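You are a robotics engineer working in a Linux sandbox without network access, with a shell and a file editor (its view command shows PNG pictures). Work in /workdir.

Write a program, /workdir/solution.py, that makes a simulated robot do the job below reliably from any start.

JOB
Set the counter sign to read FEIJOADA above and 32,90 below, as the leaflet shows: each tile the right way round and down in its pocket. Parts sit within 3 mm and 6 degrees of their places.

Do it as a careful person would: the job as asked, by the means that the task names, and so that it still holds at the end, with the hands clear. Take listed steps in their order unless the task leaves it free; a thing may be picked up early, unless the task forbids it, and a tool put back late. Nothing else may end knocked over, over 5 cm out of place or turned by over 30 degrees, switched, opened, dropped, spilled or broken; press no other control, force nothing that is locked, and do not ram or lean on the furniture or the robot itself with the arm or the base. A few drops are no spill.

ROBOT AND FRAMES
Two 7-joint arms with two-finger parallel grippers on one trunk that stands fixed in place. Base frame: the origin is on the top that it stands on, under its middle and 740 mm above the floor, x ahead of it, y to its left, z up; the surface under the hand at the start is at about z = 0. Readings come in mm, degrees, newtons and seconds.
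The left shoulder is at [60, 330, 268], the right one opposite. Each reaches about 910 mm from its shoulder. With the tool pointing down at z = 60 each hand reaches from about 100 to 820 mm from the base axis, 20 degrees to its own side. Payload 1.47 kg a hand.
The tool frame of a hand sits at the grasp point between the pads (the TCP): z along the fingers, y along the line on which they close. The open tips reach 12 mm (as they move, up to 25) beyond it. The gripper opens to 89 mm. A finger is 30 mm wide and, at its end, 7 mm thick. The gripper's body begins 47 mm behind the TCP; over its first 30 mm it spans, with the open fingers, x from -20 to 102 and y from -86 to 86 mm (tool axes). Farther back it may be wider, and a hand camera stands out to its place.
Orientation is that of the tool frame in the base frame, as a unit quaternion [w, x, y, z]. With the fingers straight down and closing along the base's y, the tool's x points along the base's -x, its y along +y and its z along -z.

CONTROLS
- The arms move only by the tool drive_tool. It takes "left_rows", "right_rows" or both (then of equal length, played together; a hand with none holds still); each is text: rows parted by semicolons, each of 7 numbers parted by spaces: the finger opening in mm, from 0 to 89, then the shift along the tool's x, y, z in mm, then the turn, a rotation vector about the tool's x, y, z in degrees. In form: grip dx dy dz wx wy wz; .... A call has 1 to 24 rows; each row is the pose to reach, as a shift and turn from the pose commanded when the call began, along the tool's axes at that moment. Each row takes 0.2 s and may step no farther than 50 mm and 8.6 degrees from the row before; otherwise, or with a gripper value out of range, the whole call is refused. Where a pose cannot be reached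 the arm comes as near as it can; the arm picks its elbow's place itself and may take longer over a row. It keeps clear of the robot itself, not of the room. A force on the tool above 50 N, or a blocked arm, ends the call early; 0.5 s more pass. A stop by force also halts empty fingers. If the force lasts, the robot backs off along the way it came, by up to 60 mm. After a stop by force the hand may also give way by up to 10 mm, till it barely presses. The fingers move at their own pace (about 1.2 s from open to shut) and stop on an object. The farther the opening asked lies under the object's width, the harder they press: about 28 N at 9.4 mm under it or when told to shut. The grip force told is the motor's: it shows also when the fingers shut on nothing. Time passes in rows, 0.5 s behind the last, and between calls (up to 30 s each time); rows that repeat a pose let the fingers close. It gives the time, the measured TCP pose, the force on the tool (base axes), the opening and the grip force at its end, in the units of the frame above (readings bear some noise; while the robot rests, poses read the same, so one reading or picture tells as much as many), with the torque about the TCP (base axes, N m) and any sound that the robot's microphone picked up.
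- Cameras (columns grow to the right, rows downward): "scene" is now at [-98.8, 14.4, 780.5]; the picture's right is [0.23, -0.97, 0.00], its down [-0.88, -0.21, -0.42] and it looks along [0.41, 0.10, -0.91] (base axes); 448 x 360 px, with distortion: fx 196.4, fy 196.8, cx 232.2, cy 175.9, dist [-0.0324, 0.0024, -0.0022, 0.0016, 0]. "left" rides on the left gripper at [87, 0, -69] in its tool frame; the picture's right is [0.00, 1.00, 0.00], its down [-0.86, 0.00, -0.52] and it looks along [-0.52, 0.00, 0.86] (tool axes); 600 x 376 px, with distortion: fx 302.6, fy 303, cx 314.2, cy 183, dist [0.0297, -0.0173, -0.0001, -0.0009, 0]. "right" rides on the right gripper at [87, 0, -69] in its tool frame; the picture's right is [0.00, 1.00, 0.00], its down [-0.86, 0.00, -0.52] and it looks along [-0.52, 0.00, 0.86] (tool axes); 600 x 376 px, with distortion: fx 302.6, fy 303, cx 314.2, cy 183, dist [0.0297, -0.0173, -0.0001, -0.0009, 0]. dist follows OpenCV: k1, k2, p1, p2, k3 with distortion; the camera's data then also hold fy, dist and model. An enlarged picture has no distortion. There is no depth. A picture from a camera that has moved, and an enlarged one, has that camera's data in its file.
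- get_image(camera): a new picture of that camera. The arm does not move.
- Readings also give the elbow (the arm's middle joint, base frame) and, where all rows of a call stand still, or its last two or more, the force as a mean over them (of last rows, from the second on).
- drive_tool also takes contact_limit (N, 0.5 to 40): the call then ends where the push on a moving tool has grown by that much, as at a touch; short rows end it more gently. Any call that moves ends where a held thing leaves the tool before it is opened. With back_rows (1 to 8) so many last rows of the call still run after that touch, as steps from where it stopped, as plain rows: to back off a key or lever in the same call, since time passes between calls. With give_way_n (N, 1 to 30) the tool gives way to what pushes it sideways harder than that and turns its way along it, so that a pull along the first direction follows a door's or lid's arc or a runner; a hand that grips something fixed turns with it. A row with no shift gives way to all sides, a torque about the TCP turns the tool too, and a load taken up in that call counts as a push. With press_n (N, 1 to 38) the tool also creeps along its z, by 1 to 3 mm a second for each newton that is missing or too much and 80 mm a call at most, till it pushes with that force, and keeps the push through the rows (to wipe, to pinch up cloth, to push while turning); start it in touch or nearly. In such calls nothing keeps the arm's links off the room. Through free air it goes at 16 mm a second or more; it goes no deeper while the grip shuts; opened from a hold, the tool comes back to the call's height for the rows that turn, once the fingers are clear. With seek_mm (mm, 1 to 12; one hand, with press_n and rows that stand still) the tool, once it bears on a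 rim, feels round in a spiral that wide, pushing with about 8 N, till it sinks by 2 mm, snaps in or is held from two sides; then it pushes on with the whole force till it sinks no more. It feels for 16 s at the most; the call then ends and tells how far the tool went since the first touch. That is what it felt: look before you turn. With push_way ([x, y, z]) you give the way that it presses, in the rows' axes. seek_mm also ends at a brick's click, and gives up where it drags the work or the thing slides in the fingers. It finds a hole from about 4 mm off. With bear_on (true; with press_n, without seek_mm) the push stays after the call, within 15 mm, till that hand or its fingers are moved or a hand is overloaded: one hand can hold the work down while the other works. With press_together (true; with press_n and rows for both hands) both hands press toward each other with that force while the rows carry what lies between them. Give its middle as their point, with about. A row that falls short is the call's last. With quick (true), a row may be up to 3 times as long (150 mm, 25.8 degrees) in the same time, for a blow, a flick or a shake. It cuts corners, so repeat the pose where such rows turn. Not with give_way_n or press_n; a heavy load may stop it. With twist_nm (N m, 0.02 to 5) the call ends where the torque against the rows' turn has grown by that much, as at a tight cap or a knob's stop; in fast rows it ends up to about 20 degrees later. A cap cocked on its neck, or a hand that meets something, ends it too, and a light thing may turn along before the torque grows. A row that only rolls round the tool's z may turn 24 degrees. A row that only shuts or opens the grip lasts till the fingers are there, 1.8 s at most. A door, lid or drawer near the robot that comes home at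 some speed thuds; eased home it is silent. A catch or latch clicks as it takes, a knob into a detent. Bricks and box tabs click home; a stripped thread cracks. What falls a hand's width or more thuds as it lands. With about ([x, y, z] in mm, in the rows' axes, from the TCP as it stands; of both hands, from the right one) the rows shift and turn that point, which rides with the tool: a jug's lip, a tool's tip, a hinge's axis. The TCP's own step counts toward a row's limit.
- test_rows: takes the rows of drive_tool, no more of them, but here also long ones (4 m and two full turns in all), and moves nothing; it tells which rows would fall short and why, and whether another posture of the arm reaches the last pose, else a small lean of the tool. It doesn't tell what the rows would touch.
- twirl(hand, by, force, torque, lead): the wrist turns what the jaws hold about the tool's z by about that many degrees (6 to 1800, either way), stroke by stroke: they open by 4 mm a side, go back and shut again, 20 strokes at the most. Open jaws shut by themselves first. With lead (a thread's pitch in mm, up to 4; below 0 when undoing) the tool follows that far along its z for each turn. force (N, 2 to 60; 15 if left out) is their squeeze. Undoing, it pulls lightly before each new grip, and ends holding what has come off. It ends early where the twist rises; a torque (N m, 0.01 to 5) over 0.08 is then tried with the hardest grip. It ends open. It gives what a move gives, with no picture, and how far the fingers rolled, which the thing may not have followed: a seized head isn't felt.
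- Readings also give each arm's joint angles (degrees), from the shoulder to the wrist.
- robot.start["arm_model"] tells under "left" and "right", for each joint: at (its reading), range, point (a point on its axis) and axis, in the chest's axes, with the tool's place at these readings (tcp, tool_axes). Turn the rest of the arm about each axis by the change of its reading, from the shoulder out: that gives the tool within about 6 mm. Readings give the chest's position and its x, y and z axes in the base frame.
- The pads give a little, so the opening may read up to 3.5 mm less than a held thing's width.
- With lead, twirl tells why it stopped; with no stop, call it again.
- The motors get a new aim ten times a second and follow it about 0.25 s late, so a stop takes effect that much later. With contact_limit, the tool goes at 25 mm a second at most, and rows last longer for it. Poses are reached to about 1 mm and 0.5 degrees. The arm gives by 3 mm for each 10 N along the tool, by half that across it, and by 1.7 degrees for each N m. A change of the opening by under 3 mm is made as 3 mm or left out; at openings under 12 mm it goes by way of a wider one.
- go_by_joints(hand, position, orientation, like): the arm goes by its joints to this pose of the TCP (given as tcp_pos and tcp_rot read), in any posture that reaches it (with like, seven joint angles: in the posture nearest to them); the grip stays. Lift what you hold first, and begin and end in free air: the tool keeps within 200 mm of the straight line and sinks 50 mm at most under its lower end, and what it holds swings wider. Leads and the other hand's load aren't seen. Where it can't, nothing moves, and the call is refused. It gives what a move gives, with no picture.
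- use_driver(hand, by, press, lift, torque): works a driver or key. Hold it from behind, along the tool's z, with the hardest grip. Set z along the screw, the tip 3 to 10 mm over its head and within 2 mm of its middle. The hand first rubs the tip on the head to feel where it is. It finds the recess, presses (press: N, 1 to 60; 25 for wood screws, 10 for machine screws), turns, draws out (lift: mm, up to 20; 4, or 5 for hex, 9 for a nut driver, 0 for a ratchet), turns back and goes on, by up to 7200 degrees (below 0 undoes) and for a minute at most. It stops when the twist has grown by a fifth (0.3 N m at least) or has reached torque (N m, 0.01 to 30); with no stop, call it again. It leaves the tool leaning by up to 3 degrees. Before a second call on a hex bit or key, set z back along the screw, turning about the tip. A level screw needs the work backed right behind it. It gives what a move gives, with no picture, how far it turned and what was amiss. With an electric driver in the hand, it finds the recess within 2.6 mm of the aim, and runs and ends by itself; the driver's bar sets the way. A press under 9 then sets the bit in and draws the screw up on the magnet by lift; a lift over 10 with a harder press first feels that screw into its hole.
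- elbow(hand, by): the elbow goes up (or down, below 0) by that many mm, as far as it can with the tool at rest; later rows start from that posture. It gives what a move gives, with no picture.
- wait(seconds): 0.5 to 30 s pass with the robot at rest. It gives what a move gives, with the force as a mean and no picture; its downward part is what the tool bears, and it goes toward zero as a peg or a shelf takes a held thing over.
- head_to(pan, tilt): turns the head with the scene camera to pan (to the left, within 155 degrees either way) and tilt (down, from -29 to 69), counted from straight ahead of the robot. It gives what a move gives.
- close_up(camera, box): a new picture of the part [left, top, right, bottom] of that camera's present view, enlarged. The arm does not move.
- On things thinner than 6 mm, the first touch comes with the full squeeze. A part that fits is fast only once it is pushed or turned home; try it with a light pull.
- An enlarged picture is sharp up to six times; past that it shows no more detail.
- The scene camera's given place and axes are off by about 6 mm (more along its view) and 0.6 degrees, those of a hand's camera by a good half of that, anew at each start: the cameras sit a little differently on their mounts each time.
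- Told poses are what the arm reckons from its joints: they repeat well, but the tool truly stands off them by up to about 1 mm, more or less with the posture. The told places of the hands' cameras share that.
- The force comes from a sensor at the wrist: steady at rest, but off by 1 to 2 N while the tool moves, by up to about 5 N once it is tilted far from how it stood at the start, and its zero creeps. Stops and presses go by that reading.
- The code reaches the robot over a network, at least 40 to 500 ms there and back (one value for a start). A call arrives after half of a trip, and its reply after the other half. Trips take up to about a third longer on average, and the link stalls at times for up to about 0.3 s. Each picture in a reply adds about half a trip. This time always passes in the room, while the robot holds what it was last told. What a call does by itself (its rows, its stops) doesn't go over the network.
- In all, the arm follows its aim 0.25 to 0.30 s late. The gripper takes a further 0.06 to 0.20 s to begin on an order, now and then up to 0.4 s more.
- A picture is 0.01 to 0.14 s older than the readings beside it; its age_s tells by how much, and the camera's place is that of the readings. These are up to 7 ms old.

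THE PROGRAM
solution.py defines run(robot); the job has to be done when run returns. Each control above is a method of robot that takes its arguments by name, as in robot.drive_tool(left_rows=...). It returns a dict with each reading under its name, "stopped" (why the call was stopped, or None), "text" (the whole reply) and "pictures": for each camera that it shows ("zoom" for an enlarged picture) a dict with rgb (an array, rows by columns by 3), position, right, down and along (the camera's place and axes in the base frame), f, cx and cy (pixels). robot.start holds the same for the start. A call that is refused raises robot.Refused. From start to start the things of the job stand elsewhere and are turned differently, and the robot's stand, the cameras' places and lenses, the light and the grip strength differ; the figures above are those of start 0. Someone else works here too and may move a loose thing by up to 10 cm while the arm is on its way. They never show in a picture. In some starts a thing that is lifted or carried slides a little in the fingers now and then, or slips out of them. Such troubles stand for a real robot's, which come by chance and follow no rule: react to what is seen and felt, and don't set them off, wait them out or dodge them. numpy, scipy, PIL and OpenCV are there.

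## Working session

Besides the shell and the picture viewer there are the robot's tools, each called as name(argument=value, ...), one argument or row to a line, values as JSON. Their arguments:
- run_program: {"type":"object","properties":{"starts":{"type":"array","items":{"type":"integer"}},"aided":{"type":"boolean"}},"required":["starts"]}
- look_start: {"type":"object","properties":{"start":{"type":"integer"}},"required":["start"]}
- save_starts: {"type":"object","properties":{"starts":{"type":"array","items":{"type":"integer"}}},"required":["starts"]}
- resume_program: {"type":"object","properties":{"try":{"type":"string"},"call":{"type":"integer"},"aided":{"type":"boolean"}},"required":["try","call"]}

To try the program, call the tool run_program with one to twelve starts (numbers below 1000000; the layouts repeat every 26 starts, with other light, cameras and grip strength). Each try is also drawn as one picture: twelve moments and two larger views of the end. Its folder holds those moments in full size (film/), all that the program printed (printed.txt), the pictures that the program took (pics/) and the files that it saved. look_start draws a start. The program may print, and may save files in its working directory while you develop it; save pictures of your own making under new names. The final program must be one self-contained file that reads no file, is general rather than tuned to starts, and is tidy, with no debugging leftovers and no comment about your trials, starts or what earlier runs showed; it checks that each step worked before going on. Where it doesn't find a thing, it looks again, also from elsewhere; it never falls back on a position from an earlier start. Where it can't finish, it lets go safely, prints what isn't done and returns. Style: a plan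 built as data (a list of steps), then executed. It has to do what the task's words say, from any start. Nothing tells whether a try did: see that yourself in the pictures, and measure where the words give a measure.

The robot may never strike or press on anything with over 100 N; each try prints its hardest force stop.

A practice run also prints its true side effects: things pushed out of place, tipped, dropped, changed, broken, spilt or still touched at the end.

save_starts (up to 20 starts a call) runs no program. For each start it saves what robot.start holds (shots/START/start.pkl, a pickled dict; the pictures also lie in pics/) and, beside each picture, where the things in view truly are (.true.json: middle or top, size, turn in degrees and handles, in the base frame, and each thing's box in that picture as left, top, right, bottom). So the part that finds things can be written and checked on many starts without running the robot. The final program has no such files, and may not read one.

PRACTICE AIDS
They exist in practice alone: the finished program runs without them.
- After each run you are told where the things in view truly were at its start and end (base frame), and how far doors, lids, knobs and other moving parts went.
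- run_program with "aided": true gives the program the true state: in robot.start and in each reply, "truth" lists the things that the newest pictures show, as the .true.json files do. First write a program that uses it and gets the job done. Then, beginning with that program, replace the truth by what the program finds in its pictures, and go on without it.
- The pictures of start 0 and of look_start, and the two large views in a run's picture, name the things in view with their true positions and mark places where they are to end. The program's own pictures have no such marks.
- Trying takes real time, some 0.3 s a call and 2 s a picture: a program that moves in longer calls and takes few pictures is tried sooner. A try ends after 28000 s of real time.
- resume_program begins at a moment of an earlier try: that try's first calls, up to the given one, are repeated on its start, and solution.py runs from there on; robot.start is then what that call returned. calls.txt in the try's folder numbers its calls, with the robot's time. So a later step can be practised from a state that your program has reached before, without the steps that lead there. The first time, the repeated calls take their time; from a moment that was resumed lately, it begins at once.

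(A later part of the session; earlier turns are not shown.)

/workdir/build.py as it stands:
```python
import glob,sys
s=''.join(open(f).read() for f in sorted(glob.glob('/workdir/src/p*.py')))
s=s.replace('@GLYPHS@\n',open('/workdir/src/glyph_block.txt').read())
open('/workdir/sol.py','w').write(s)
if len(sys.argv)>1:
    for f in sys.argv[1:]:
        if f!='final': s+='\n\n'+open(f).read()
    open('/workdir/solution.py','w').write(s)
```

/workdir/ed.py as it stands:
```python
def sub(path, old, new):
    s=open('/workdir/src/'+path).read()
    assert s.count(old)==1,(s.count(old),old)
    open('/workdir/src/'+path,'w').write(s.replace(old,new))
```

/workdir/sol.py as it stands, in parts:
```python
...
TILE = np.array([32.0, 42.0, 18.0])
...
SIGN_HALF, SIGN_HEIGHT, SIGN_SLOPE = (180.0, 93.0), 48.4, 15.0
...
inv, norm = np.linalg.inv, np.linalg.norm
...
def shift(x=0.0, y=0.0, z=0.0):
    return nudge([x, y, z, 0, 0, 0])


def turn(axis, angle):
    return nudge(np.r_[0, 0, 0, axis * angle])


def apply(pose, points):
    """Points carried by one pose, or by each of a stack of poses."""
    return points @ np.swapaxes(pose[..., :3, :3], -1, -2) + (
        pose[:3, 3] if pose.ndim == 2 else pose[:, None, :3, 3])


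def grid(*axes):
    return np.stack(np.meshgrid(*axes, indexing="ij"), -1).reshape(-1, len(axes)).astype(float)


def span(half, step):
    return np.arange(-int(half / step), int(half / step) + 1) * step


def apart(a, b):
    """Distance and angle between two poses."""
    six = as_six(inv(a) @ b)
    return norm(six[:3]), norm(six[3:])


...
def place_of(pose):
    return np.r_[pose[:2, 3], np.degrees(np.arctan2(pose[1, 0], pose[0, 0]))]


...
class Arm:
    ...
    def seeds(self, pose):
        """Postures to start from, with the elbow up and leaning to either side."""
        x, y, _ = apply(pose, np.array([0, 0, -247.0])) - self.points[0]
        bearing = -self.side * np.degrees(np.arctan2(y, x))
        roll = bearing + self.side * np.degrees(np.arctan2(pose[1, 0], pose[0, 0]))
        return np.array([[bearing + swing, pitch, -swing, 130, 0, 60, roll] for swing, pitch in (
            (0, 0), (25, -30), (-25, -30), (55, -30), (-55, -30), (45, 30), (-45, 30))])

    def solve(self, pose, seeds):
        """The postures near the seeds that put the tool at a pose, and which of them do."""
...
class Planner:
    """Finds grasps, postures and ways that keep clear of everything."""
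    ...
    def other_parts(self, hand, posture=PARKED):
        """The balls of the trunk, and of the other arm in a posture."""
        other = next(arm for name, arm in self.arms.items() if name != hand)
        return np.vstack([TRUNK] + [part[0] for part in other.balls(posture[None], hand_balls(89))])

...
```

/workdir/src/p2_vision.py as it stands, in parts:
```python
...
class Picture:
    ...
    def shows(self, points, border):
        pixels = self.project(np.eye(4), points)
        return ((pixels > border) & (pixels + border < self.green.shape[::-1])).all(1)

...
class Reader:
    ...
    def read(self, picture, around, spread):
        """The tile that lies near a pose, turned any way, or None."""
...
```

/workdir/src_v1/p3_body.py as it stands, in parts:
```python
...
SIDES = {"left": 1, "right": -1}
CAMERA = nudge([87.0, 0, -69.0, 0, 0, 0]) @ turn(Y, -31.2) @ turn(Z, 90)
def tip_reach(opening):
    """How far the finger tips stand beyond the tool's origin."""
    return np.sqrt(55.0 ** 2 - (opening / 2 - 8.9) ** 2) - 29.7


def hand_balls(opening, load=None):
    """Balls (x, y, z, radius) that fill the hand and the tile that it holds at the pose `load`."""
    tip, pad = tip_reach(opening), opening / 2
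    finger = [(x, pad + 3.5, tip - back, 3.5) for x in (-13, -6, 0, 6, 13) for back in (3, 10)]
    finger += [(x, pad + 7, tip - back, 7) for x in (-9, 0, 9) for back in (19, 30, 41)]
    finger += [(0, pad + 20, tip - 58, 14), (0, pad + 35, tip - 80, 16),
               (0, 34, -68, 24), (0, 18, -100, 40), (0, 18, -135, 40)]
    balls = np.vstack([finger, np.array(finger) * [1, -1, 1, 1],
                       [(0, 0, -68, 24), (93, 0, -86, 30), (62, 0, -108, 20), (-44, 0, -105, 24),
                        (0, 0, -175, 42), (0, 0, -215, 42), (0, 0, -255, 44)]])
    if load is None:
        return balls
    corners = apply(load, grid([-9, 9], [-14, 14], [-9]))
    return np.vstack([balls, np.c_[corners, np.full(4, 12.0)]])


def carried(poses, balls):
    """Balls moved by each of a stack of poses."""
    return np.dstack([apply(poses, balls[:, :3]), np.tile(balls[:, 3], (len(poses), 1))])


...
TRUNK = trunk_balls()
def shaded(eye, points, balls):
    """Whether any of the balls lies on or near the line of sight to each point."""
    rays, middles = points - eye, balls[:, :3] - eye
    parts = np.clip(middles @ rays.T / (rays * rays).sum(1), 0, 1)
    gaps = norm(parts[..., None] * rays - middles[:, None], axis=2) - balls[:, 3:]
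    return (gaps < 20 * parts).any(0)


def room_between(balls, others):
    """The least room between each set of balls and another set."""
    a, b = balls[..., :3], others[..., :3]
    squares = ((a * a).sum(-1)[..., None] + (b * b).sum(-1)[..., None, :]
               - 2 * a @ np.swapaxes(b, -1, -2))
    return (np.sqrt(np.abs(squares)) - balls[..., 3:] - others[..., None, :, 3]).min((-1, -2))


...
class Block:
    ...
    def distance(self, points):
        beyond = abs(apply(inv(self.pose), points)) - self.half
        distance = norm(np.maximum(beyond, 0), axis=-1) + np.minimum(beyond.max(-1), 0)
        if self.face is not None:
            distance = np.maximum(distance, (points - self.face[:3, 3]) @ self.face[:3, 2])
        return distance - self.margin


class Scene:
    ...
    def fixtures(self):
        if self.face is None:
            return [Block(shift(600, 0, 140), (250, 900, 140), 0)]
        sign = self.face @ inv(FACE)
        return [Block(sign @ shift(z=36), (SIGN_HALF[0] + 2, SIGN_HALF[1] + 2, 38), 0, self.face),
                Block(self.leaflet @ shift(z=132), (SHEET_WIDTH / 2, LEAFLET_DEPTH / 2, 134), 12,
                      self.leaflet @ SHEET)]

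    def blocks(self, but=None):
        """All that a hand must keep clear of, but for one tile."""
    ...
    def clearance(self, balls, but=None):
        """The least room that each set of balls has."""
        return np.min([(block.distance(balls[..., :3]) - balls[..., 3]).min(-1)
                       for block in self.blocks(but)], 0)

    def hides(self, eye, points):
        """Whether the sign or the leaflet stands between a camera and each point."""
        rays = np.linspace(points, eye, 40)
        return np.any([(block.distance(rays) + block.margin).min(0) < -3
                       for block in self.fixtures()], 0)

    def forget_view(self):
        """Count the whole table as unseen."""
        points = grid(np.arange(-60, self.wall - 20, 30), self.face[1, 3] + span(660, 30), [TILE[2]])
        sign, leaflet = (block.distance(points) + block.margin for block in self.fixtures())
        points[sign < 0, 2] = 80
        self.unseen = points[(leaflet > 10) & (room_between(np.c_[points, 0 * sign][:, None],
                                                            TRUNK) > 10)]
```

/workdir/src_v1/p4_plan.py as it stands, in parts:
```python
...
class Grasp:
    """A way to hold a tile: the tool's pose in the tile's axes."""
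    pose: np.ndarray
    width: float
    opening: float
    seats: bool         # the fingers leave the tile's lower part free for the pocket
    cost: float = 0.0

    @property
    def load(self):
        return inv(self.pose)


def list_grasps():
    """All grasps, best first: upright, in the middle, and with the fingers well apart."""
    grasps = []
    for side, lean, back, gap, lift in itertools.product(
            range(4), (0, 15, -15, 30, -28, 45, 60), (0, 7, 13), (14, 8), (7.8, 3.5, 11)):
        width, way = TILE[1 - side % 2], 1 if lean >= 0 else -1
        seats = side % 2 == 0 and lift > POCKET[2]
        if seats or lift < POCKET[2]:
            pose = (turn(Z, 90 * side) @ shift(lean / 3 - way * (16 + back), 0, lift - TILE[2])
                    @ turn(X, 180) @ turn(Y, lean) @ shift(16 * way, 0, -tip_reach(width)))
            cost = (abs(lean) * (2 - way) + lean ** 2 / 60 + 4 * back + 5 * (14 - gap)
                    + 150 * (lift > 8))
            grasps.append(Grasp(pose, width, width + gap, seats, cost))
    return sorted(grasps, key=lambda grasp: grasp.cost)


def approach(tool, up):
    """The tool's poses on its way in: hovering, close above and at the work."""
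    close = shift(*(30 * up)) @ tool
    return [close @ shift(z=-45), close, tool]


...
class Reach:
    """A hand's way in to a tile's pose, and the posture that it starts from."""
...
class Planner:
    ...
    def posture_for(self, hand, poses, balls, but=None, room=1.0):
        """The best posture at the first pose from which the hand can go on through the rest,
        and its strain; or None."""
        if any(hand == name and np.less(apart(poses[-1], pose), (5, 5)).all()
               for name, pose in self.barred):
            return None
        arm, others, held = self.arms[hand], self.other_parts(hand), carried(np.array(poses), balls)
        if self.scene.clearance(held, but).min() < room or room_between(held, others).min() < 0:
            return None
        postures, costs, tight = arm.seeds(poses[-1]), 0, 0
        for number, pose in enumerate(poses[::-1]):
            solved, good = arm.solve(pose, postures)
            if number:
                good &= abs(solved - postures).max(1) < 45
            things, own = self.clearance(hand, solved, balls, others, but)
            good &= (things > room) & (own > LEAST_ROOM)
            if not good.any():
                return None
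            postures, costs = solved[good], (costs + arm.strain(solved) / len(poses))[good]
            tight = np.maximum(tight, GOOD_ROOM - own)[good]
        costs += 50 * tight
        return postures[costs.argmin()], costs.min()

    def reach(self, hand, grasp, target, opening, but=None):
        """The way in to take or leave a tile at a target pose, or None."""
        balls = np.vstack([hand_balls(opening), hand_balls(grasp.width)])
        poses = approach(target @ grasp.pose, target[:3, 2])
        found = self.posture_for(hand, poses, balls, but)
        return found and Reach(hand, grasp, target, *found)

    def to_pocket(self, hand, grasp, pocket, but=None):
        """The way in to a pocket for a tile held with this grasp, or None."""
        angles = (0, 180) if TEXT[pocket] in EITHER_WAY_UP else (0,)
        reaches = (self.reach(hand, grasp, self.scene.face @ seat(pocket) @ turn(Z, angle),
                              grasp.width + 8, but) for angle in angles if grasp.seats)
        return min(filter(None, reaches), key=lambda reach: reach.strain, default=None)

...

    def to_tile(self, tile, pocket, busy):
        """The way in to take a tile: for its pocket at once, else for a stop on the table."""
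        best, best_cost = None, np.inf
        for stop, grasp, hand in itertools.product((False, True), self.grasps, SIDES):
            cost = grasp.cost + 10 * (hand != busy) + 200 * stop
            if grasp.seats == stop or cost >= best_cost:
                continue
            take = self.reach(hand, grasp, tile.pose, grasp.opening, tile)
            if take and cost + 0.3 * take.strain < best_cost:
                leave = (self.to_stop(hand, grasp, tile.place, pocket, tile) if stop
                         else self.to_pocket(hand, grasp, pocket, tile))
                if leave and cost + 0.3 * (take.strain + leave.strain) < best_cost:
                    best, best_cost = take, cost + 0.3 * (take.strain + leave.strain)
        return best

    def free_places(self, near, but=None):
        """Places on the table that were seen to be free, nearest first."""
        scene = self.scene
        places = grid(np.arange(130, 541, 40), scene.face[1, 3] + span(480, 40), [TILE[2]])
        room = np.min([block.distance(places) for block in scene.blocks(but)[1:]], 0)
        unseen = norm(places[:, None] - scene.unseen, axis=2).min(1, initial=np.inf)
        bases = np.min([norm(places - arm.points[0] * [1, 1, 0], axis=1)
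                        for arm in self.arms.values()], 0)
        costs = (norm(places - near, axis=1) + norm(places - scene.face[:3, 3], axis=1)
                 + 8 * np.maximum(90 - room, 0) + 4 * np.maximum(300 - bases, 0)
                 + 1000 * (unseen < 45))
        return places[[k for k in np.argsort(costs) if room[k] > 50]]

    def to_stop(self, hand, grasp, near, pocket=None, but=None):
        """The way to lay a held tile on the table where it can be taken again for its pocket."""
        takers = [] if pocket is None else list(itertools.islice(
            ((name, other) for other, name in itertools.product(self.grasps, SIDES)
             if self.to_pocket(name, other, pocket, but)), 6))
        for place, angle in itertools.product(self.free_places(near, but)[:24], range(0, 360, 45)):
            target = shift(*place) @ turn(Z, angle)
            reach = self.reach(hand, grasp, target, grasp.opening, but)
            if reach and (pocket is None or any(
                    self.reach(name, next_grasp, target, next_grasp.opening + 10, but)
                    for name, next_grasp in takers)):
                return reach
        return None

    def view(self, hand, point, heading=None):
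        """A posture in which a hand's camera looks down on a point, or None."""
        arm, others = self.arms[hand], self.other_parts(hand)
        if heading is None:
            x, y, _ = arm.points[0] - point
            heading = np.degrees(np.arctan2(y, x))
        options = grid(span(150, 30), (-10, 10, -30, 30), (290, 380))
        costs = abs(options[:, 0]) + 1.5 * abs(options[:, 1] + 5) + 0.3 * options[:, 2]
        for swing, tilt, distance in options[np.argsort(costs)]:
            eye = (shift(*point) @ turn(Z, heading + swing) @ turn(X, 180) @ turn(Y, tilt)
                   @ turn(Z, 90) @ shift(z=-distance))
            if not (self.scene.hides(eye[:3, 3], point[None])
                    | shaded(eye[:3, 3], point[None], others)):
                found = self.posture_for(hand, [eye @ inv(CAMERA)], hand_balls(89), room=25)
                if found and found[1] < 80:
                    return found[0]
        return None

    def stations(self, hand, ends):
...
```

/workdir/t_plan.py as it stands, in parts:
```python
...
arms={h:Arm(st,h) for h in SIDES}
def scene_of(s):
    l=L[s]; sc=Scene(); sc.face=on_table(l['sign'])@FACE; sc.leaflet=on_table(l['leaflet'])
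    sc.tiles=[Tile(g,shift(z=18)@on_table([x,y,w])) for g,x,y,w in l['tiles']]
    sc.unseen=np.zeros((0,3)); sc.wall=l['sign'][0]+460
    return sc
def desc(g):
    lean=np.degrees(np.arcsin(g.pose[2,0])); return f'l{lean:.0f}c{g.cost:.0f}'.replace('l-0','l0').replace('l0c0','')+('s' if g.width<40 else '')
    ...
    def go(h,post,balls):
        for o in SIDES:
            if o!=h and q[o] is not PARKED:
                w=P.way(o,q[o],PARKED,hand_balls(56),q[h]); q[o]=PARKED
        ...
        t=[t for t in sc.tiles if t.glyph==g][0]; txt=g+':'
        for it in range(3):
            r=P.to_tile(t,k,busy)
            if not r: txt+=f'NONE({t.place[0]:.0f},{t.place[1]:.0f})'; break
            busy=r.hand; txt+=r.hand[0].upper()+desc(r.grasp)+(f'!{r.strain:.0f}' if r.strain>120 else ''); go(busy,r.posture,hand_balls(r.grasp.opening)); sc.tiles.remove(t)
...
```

```bash
cd /workdir && cat > e3.py <<'E'
from ed import sub
# body
sub('p3_body.py','''    if load is None:
        return balls
    corners = apply(load, grid([-9, 9], [-14, 14], [-9]))
    return np.vstack([balls, np.c_[corners, np.full(4, 12.0)]])
''','''    return balls if load is None else np.vstack([balls, tile_balls(load)])
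''')
sub('p3_body.py','''def hand_balls(opening''','''def tile_balls(pose):
    return np.c_[apply(pose, grid([-8, 8], [-13, 13], [-9])), np.full(4, 11.0)]


def hand_balls(opening''')
sub('p3_body.py','(SIGN_HALF[0] + 2, SIGN_HALF[1] + 2, 38), 0, self.face)','(SIGN_HALF[0] + 4, SIGN_HALF[1] + 4, 38), 0, self.face)')
sub('p3_body.py','''    def forget_view(self):
        """Count the whole table as unseen."""
        points = grid(np.arange(-60, self.wall - 20, 30), self.face[1, 3] + span(660, 30), [TILE[2]])
''','''    def forget_view(self):
        """Count the whole table as unseen."""
        points = grid(np.arange(-60, self.wall - 20, 30), self.face[1, 3] + span(660, 30), [TILE[2]])
''')
# planner
sub('p4_plan.py','''    opening: float
    seats: bool         # the fingers leave the tile's lower part free for the pocket
    cost: float = 0.0
''','''    opening: float
    cost: float = 0.0
    seats: bool = True      # it is fit for setting the tile into a pocket
''')
s=open('src/p4_plan.py').read()
a=s.index('def list_grasps'); b=s.index('def approach')
s=s[:a]+'''def leaning(heading, lean, corner, width):
    """The tool's pose that puts the lower corners of its finger tips over a point of a tile."""
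    return (turn(Z, heading) @ shift(*corner) @ turn(X, 180) @ turn(Y, lean)
            @ shift(16 if lean >= 0 else -16, 0, -tip_reach(width)))


def list_grasps():
    """All grasps, best first: upright, in the middle, and with the fingers well apart.
    Each leaves the tile's lower part free for the pocket."""
    grasps = []
    for side, lean, back, gap, depth in itertools.product(
            range(4), (0, 15, -15, 30, -28, 45, 60), (0, 7, 13), (14, 8), (10.2, 7)):
        width, way = TILE[1 - side % 2], 1 if lean >= 0 else -1
        pose = leaning(90 * side, lean, (lean / 3 - way * (16 + back), 0, -depth), width)
        cost = (abs(lean) * (2 - way) + lean ** 2 / 60 + 4 * back + 5 * (14 - gap)
                + 150 * (depth < 8) + 30 * (side % 2))
        grasps.append(Grasp(pose, width, width + gap, cost))
    return sorted(grasps, key=lambda grasp: grasp.cost)


def list_touches():
    """Ways to lay a corner of the shut fingers on the middle of a tile."""
    return [Grasp(leaning(heading, lean, (0, 0, 0), 0), 0, 0)
            for lean in (20, 40, 58) for heading in range(0, 360, 30)]


'''+s[b:]
a=s.index('    def to_tile'); b=s.index('    def free_places')
s=s[:a]+'''    def shows(self, reach):
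        """Whether the hand's camera has a free view of a tile from where a reach begins."""
        eye = (reach.poses[0] @ CAMERA)[:3, 3]
        corners = apply(reach.target, grid([-13, 13], [-17, 17], [0]))
        return not (self.scene.hides(eye, corners) | shaded(eye, corners, TRUNK)).any()

    def to_tile(self, tile, pocket, busy, limit=np.inf):
        """The cheapest way in to take a tile: for its pocket, or for a stop on the table."""
        best = None
        for stop, grasp, hand in itertools.product((False, True), self.grasps, SIDES):
            cost = grasp.cost + 10 * (hand != busy) + 200 * stop
            take = cost < limit and self.reach(hand, grasp, tile.pose, grasp.opening, tile)
            if take and cost + 0.3 * take.strain < limit and self.shows(take):
                leave = (self.to_stop(hand, grasp, tile.place, pocket, tile) if stop
                         else self.to_pocket(hand, grasp, pocket, tile))
                if leave and cost + 0.3 * (take.strain + leave.strain) < limit:
                    best, limit = take, cost + 0.3 * (take.strain + leave.strain)
        return best

    def to_drag(self, tile):
        """The way in to press on a tile that lies on the table, and the shift that draws it
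        into the open; or None."""
        if tile.place[2] > TILE[2] + 3:
            return None
        for place in self.free_places(tile.place, tile)[:12]:
            step = (place - tile.place) * min(1, 110 / (norm(place - tile.place) + 1))
            rooms = self.room_at(np.linspace(tile.place, tile.place + step, 12), tile)
            if norm(step) < 40 or rooms.min() < min(rooms[0] - 1, 26):
                continue
            reaches = []
            for touch, hand in itertools.product(list_touches(), SIDES):
                tool = tile.pose @ touch.pose
                poses = approach(tool, Z) + approach(shift(*step) @ tool, Z)[::-1]
                found = self.allows(hand, tool) and self.posture_for(hand, poses, hand_balls(0), tile)
                if found and found[1] < 400:
                    reaches.append(Reach(hand, touch, tile.pose, *found))
            if reaches:
                return min(reaches, key=lambda reach: reach.strain), step
        return None

    def room_at(self, places, but=None):
        """How far each place on the table is from the things and from the robot."""
        return np.min([block.distance(places) for block in self.scene.blocks(but)[1:]]
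                      + [room_between(np.c_[places, 0 * places[:, 0]][:, None], TRUNK)], 0)

'''+s[b:]
open('src/p4_plan.py','w').write(s)
sub('p4_plan.py','''        room = np.min([block.distance(places) for block in scene.blocks(but)[1:]], 0)
''','''        room = self.room_at(places, but)
''')
sub('p4_plan.py','''        if any(hand == name and np.less(apart(poses[-1], pose), (5, 5)).all()
               for name, pose in self.barred):
            return None
''','')
sub('p4_plan.py','''    def reach(self, hand, grasp, target, opening, but=None):
        """The way in to take or leave a tile at a target pose, or None."""
        balls = np.vstack([hand_balls(opening), hand_balls(grasp.width)])
        poses = approach(target @ grasp.pose, target[:3, 2])
        found = self.posture_for(hand, poses, balls, but)
''','''    def allows(self, hand, tool):
        return not any(hand == name and np.less(apart(tool, pose), (15, 12)).all()
                       for name, pose in self.barred)

    def reach(self, hand, grasp, target, opening, but=None):
        """The way in to take or leave a tile at a target pose, or None."""
        poses = approach(target @ grasp.pose, target[:3, 2])
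        load = carried(np.array(poses[:2]), tile_balls(grasp.load))
        if self.scene.clearance(load, but).min() < 0 or not self.allows(hand, poses[-1]):
            return None
        balls = np.vstack([hand_balls(opening), hand_balls(grasp.width)])
        found = self.posture_for(hand, poses, balls, but)
''')
sub('p4_plan.py','''    def view(self, hand, point, heading=None):''','''    def view(self, hand, point, heading=None, distances=(290, 380)):''')
sub('p4_plan.py','(-10, 10, -30, 30), (290, 380))','(-10, 10, -30, 30), distances)')
sub('p4_plan.py','''                if found and found[1] < 80:
                    return found[0]
        return None
''','''                if found and found[1] < 80:
                    return found[0]
        return None
''')
E
python3 e3.py && python3 build.py && python3 - <<'E'
s=open('/workdir/t_plan.py').read()
s=s.replace("""            r=P.to_tile(t,k,busy)
""","""            r=P.to_tile(t,k,busy,LIM)
            if not r:
                d=P.to_drag(t); r=P.to_tile(t,k,busy)
                if d:
                    txt+=f'DRAG({t.place[0]:.0f},{t.place[1]:.0f};{"none" if not r else desc(r.grasp)+"!%.0f"%r.strain}){d[0].hand[0].upper()}{desc(d[0].grasp)}!{d[0].strain:.0f}{d[1][:2].round()}'; busy=d[0].hand; go(busy,d[0].posture,hand_balls(0)); t.pose=shift(*d[1])@t.pose; continue
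""").replace("range(3)","range(4)").replace("def scene_of","LIM=330\ndef scene_of")
open('/workdir/t_plan.py','w').write(s)
E
(timeout 560 python3 t_plan.py $(seq 0 12) > /tmp/pl_a.txt 2>&1 & timeout 560 python3 t_plan.py $(seq 13 25) > /tmp/pl_b.txt 2>&1; wait) ; cat /tmp/pl_?.txt | sed -E 's/ [A-Z0-9]:[LR]( |$)/ /g; s/ [A-Z0-9]:[LR]( |$)/ /g'
```

```text
0 E:Rl15c19 A:DRAG(168,-317;l-28c127s!71)Rl40c0s!42[103.  36.]L A:NONE(68,422) 3:Ll30c75s 2:Rl15c47 9:NONE(101,-251) 31.9s legs 1.7 3
1 J:L A:L 3:DRAG(52,441;l-28c127s!14)Ll40c0s!37[46. 99.]Ll-28c97 2:Rl15c19 9:Rl-15c79s 14.8s legs 1.3 3
2 J:L A:DRAG(105,-244;none)Ll58c0s!194[ 12. 109.]L A:Ll-15c77 3:Ll-28c127s 11.4s legs 1.4 3
3 E:Rl15c19 J:Ll30c45 A:Ll15c19 3:Ll15c19 4.2s legs 1.3 2
4 F:Rl-15c49 O:R A:Rl-15c49 3:Rl-15c49 3.8s legs 1.5 3
5 F:Ll15c19 E:Rl30c45>(130,20)Ll30c45 I:Ll30c45 J:Ll30c45 O:Rl15c19 A:Ll15c19 A:Rl15c19 3:Ll-28c179s 2:Ll45c79 9:Rl30c45 0:Ll15c19 18.2s legs 1.5 3
6 F:Rl0c30s E:Ll15c47 J:Rl15c19 A:Rl-15c77!686 D:Rl15c19 A:DRAG(131,-411;l-28c155s!17)Rl40c0s!49[108. -16.]R 3:Rl30c73 9:Ll15c49s 14.9s legs 1.5 3
7 J:L A:L 3:Ll-28c97 2:Ll30c45 7.1s legs 1.4 3
8 J:Ll0c30s>(450,360)L A:Ll30c97 A:NONE(77,-243) 0:L 15.5s legs 1.5 3
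9 E:Rl-28c127s>(450,-500)R A:Ll0c30!198 A:Rl60c120/!121 3:Rl30c127s 9:Rl45c137s 24.0s legs 1.5 3
10 E:Rl30c97 O:Ll15c19 3:Ll30c75s 9:Ll-15c79s 5.9s legs 1.4 2
11 E:Rl-15c49 A:Ll-15c49 A:Ll-28c97 3:Rl15c49s 5.6s legs 1.5 3
12 E:Ll15c19 A:Rl-15c49 3:NONE(62,245) 11.1s legs 1.5 3
13 J:L A:Ll30c45 2:R 9:Rl-28c125 5.5s legs 1.5 3
14 E:Ll45c131!367 A:L 3:Ll30c75s 2:Rl15c19 9.3s legs 1.4 3
15 J:L A:Rl15c19 A:Ll-28c125!371 2:Rl0c30s>(370,-230)R 9:DRAG(130,-257;none)Ll58c0s!167[  0. 110.]L 19.8s legs 1.7 3
16 J:L O:Ll15c19 3:R!150 9:Ll15c49s 4.1s legs 1.5 3
17 J:L A:Rl-28c97 3:Ll30c103s 5.2s legs 1.3 2
18 F:Rl15c19 E:Ll15c19 A:Ll15c49!208 A:Ll-15c77 3:Ll30c75s 9:Ll-15c79s 9.9s legs 1.5 3
19 E:Rl30c45 A:Ll-15c49 A:Ll15c19 3:Ll30c103s 4.7s legs 1.4 2
20 F:Ll-15c79s>(450,-20)Ll15c19 E:DRAG(11,233;l-28c127s!56)Rl58c0s!159[ 91. -61.]Rl45c79 I:Ll30c45 J:Ll45c79 O:Rl15c19 A:Ll15c19 3:DRAG(64,430;l-28c149!122)Ll40c0s!395[ 36. 103.]Ll45c109s 2:Ll45c79 9:Rl-15c79s 0:Ll15c19 33.7s legs 1.5 3
21 E:Rl15c19 A:L A:Ll15c19 3:Ll15c77s 2:Rl15c19 9:Rl-15c79s 7.3s legs 1.2 2
22 J:L A:Ll15c19 3:Ll-28c97 2:Rl15c19 5.1s legs 1.2 2
23 E:Ll-15c49 I:Ll-15c49 A:Ll15c19 A:Rl-28c125!145 3:Rl-15c131s 6.1s legs 1.4 3
24 J:L A:Ll-15c49 A:Ll45c109s>(130,-20)Ll30c45 3:DRAG(159,335;none)Ll40c0s!290[79. 76.]Rl15c19 17.7s legs 1.5 3
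25 F:Rl30c45 E:Rl15c19 I:Ll15c19 J:Ll0c30s>(410,600)Ll15c19 A:L!422 3:Ll15c19>(330,640)Ll30c45 21.6s legs 1.5 3
```

```bash
cd /workdir && grep -A2 "take [A9]" runs/015_start0/printed.txt | cut -c1-170 | head -40; cat > t_dr.py <<'E'
from t_plan import *
import sol
np.set_printoptions(precision=0,suppress=True,linewidth=200)
for s,g,xy in ((0,'A',(68,422)),(0,'9',(101,-251)),(8,'A',(77,-243)),(12,'3',(62,245)),(20,'3',(64,430)),(24,'3',(159,335))):
    sc=scene_of(s); P=Planner(arms,sc); t=min(sc.tiles,key=lambda t:norm(t.place[:2]-xy)); res=[]
    print(s,g,t.place,place_of(t.pose)[2].round(),'free',(P.free_places(t.place,t)[:6,:2]-t.place[:2]).tolist())
    for hand,lean,hd,roll in itertools.product(SIDES,(-30,0,20,40,58,70),range(0,360,20),(0,)):
        tool=shift(*t.place)@leaning(hd,lean,(0,0,0),0); balls=hand_balls(0); arm=arms[hand]; others=P.other_parts(hand)
        q,good=arm.solve(tool,arm.seeds(tool))
        if good.any():
            q=q[good]; th,own=P.clearance(hand,q,balls,others,t); k=np.argmax(own-100*(th<1))
            if th[k]>1: res.append((own[k].round(),hand,lean,hd,q[k], room_between(carried(tool[None],balls),TRUNK)[0].round()))
    for r in sorted(res,key=lambda r:-r[0])[:4]: print('   ',*r)
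E
python3 t_dr.py
```

```text
  take A left [ 69. 422.  18.] cost 78.75 42.0 [ -80.  -23.  -46.  163.   -1.   76. -157.]
A: the arm can't go in this way: left hand would fall short: row 3, 4, 5 (row 3: the arm would meet the robot's body; short by 18.0 mm and 0.0 degrees; no clear posture r
  take A left [ 69. 422.  18.] cost 97.06666666666666 32.0 [-26. -52. -43. 170. -31.  86.  14.]
A: the arm can't go in this way: left hand would fall short: row 2, 3, 4, 5 (row 2: the arm would meet the robot's body; short by 12.0 mm and 0.0 degrees; no clear postur
  take A left [ 69. 422.  18.] cost 106.75 42.0 [ -72.  -25.  -55.  162.   -4.   76. -154.]
A: the arm can't go in this way: left hand would fall short: row 3, 4, 5 (row 3: the arm would meet the robot's body; short by 8.0 mm and 0.0 degrees; another posture of 
  take A left [ 69. 422.  18.] cost 125.06666666666666 32.0 [-49. -40. -16. 171. -15.  77.  -2.]
A: the arm can't go in this way: left hand would fall short: row 3, 4, 5 (row 3: the arm would meet the robot's body; short by 12.0 mm and 0.0 degrees; another posture of
  take A left [ 69. 422.  18.] cost 149.06666666666666 32.0 [-64. -37.   1. 170.  -6.  74. -11.]
   saw []
  take A left [ 169. -317.   18.] cost 48.75 32.0 [72. 44.  3. 74. 14. 63. 81.]
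   saw []
   in None [ 0.3 -0.2  0.2 -0.  -0.  -0.1]
--
  take A left [ 67. 421.  18.] cost 130.75 42.0 [ -71.  -23.  -56.  161.   -4.   76. -155.]
   saw []
   in None [ 18.8  -0.3 -25.3   0.1  -0.2  -0.1]
--
  take A left [ 330. -260.   18.] cost 0.0 42.0 [65. 42. -0. 77.  0. 61. 65.]
   saw []
   in None [-0.1  0.1  0.1 -0.1 -0.1  0.3]
--
  take A left [ 68. 422.  18.] cost 149.06666666666666 32.0 [-64. -37.   1. 170.  -6.  74. -11.]
   saw []
  take A left [ 68. 422.  18.] cost 130.75 42.0 [ -71.  -23.  -56.  161.   -4.   76. -155.]
   saw []
   in None [ 18.8  -0.2 -24.5  -0.   -0.    0.1]
--
  take A left [ 68. 422.  18.] cost 149.06666666666666 32.0 [-64. -37.   1. 170.  -6.  74. -11.]
A: the arm can't go in this way: left hand would fall short: row 4, 5 (row 4: the arm would meet the robot's body; short by 16.0 mm and 0.0 degrees; another posture of th
  take A left [ 68. 422.  18.] cost 130.75 42.0 [ -70.  -23.  -57.  161.   -4.   76. -155.]
A: the arm can't go in this way: left hand would fall short: row 3, 4, 5 (row 3: the arm would meet the robot's body; short by 5.0 mm and 0.0 degrees; another posture of 
  take A left [ 68. 422.  18.] cost 149.06666666666666 42.0 [-152.  -49.   37.  171.   31.   84.   -5.]
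A: the arm can't go in this way: left hand would fall short: row 3, 4, 5 (row 3: the arm would meet the robot's body; short by 10.0 mm and 0.0 degrees; another posture of
  take A left [ 68. 422.  18.] cost 172.0 32.0 [ -4.  16. -53. 145.   1.  84. 166.]
   saw []
   in None [-0.3 -0.1 -0.3 -0.  -0.1 -0.1]
--
  take A left [410. 461.  18.] cost 0.0 42.0 [-20.  -7.  -0. 147.  -0.  40. 160.]
   saw []
0 A [ 68. 422.  18.] -41.0 free [[422.0, -42.0], [422.0, -2.0], [422.0, -82.0], [462.0, -42.0], [382.0, -2.0], [462.0, -82.0]]
    21.0 left 70 200 [ 13.  28. -43. 153.   0.  75. 160.] 21.0
    20.0 left 70 320 [-67.  36. -51. 147.  33.  91. 160.] 20.0
    20.0 left 70 340 [-79.  36. -54. 152.  38.  91. 160.] 20.0
    19.0 left 70 240 [-24.  30. -38. 145.   8.  82. 162.] 19.0
0 9 [ 101. -251.   18.] -82.0 free [[229.0, 31.0], [229.0, -9.0], [189.0, 31.0], [189.0, -49.0], [229.0, -49.0], [189.0, -9.0]]
    17.0 left 70 180 [  84.   72.  -40.   66.   89.  115. -143.] 17.0
    17.0 right 70 180 [ -33.   28.   43.  152.   -1.   75. -160.] 17.0
    15.0 left 58 180 [  92.   65.  -44.   74.   83.  106. -144.] 15.0
    15.0 right 70 160 [ 63.  35. -54. 154.  39.  90. 160.] 15.0
8 A [  77. -243.   18.] -26.0 free [[53.0, 203.0], [53.0, 243.0], [53.0, 283.0], [53.0, 323.0], [253.0, -157.0], [53.0, 163.0]]
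    15.0 left 70 340 [154.  62. -51. 107. -37.  44. 129.] 15.0
    15.0 right 70 340 [  78.   35.   54.  154.  -39.   90. -160.] 15.0
    14.0 left 58 200 [  97.   47.  -36.  102.   87.   84. -143.] 14.0
    12.0 left 58 180 [  30.   71.   57.   86.    1.   65. -110.] 12.0
12 3 [ 62. 245.  18.] 1.0 free [[68.0, -195.0], [68.0, -155.0], [68.0, -235.0], [68.0, -115.0], [68.0, -75.0], [468.0, 245.0]]
    13.0 left 70 20 [  81.   35.   53.  152.  -36.   90. -160.] 13.0
    13.0 right 70 20 [155.  63. -51. 105. -35.  46. 128.] 13.0
    12.0 left 70 120 [  24.   29.   39.  147.   -7.   81. -162.] 12.0
    12.0 left 70 140 [   6.   29.   41.  150.   -4.   78. -161.] 12.0
20 3 [ 64. 430.  18.] -72.0 free [[146.0, 150.0], [266.0, 310.0], [146.0, 190.0], [266.0, -410.0], [146.0, 110.0], [226.0, 350.0]]
    28.0 left 70 340 [-79.  37. -54. 150.  38.  92. 160.] 28.0
    27.0 left 70 220 [ -8.  30. -41. 147.   3.  79. 160.] 27.0
    27.0 left 70 240 [-25.  31. -38. 144.   7.  82. 162.] 27.0
    27.0 left 70 260 [-42.  31. -36. 142.  11.  85. 164.] 27.0
24 3 [159. 335.  18.] 118.0 free [[-29.0, -315.0], [-29.0, -275.0], [-29.0, -235.0], [211.0, 205.0], [251.0, 205.0], [211.0, 245.0]]
    27.0 left 70 240 [ -92.   29.   42.  150.   -1.   77. -160.] 27.0
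    26.0 left 70 200 [ -56.   31.   37.  143.   -9.   84. -163.] 26.0
    26.0 left 70 220 [ -74.   30.   40.  146.   -5.   81. -161.] 26.0
    26.0 left 70 260 [  3.  36. -54. 151.  39.  92. 160.] 26.0
```

```bash
cd /workdir && cat > e4.py <<'E'
from ed import sub
s=open('src/p4_plan.py').read()
a=s.index('def list_touches'); b=s.index('def approach')
s=s[:a]+'''TOUCHES = [Grasp(leaning(heading, lean, (0, 0, 0), 0), 0, 0)
           for lean in (20, 40, 58) for heading in range(0, 360, 30)]


'''+s[b:]
a=s.index('    def to_drag'); b=s.index('    def to_stop')
s=s[:a]+'''    def to_drag(self, tile):
        """The way in to press the shut fingers on a tile that lies on the table, and the shift
        that draws it into the open; or None."""
        steps = np.array([apply(turn(Z, angle), length * X)
                          for angle in range(0, 360, 20) for length in (60, 110)])
        costs = self.crowding(tile.place + steps, tile)
        for step in steps[[k for k in np.argsort(costs)[:10] if costs[k] < np.inf]]:
            rooms = self.room_at(np.linspace(tile.place, tile.place + step, 12), tile)
            if rooms.min() < min(rooms[0] - 1, 26) or tile.place[2] > TILE[2] + 3:
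                continue
            spot, reaches = shift(*(tile.place + 8 * step / norm(step))), []
            for touch, hand in itertools.product(TOUCHES, SIDES):
                tool = spot @ touch.pose
                poses = approach(tool, Z) + approach(shift(*step) @ tool, Z)[::-1]
                found = self.posture_for(hand, poses, hand_balls(0), tile)
                if found and self.allows(hand, tool):
                    reaches.append(Reach(hand, touch, spot, *found))
            if reaches:
                return min(reaches, key=lambda reach: reach.strain), step
        return None

    def room_at(self, places, but=None):
        """How far each place on the table is from the things and from the robot."""
        return np.min([block.distance(places) for block in self.scene.blocks(but)[1:]]
                      + [room_between(np.c_[places, 0 * places[:, 0]][:, None], TRUNK)], 0)

    def crowding(self, places, but=None):
        """How ill each place suits a tile: best is one seen to be free, and away from the arms."""
        room = self.room_at(places, but)
        unseen = norm(places[:, None] - self.scene.unseen, axis=2).min(1, initial=np.inf)
        feet = np.min([norm(places - arm.points[0] * [1, 1, 0], axis=1)
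                       for arm in self.arms.values()], 0)
        costs = (8 * np.maximum(90 - room, 0) + 4 * np.maximum(300 - feet, 0)
                 + 1000 * (unseen < 45))
        return np.where((room > 45) & (places[:, 0] > 20), costs, np.inf)

    def free_places(self, near, but=None):
        """Places on the table to lay a tile, best first."""
        sign = self.scene.face[:3, 3]
        places = grid(np.arange(130, 541, 40), sign[1] + span(480, 40), [TILE[2]])
        costs = (self.crowding(places, but) + norm(places - near, axis=1)
                 + norm(places - sign, axis=1))
        return places[[k for k in np.argsort(costs) if costs[k] < np.inf]]

'''+s[b:]
open('src/p4_plan.py','w').write(s)
E
python3 e4.py && python3 build.py && (timeout 560 python3 t_plan.py 0 1 2 6 8 14 > /tmp/pl_a.txt 2>&1 & timeout 560 python3 t_plan.py 12 15 20 24 25 > /tmp/pl_b.txt 2>&1; wait) ; cat /tmp/pl_?.txt | sed -E 's/ [A-Z0-9]:[LR]( |$)/ /g; s/ [A-Z0-9]:[LR]( |$)/ /g'
```

```text
0 E:Rl15c19 A:DRAG(168,-317;l-28c127s!71)Rl40c0s!38[110.   0.]L A:DRAG(68,422;none)Ll40c0s!240[ 19. 108.]Ll15c19 3:Ll30c75s 2:Rl15c47 9:DRAG(101,-251;none)Ll58c0s!240[84. 71.]L 25.9s legs 1.7 3
1 J:L A:L 3:DRAG(52,441;l-28c127s!14)Ll40c0s!36[-19. 108.]Ll-28c97 2:Rl15c19 9:Rl-15c79s 13.6s legs 1.3 3
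2 J:L A:DRAG(105,-244;none)Ll40c0s!23[ 19. 108.]L A:Ll-15c77 3:Ll-28c127s 11.9s legs 1.4 3
6 F:Rl0c30s E:Ll15c47 J:Rl15c19 A:Rl-15c77!686 D:Rl15c19 A:DRAG(131,-411;l-28c155s!17)Rl40c0s!35[ 84. -71.]R 3:Rl30c73 9:Ll15c49s 15.7s legs 1.5 3
8 J:Ll0c30s>(450,360)L A:Ll30c97 A:DRAG(77,-243;none)Ll58c0s!341[ 19. 108.]L 0:L 13.7s legs 1.5 3
14 E:Ll45c131!367 A:L 3:Ll30c75s 2:Rl15c19 9.0s legs 1.4 3
12 E:Ll15c19 A:Rl-15c49 3:DRAG(62,245;none)Rl58c0s!454[  19. -108.]R 9.5s legs 1.5 3
15 J:L A:Rl15c19 A:Ll-28c125!371 2:Rl0c30s>(370,-230)R 9:DRAG(130,-257;none)Ll58c0s!28[103.  38.]L 19.2s legs 1.7 3
20 F:Ll-15c79s>(450,-20)Ll15c19 E:DRAG(11,233;l-28c127s!56)Rl58c0s!48[ 84. -71.]Rl45c79 I:Ll30c45 J:Ll45c79 O:Rl15c19 A:Ll15c19 3:DRAG(64,430;l-28c149!122)Ll40c0s!40[ 19. 108.]Ll45c109s 2:Ll45c79 9:Rl-15c79s 0:Ll15c19 34.9s legs 1.5 3
24 J:L A:Ll-15c49 A:Ll45c109s>(130,-20)Ll30c45 3:DRAG(159,335;none)Ll40c0s!37[84. 71.]Rl15c19 16.2s legs 1.5 3
25 F:Rl30c45 E:Rl15c19 I:Ll15c19 J:Ll0c30s>(410,600)Ll15c19 A:L!422 3:Ll15c19>(330,640)Ll30c45 21.5s legs 1.5 3
```

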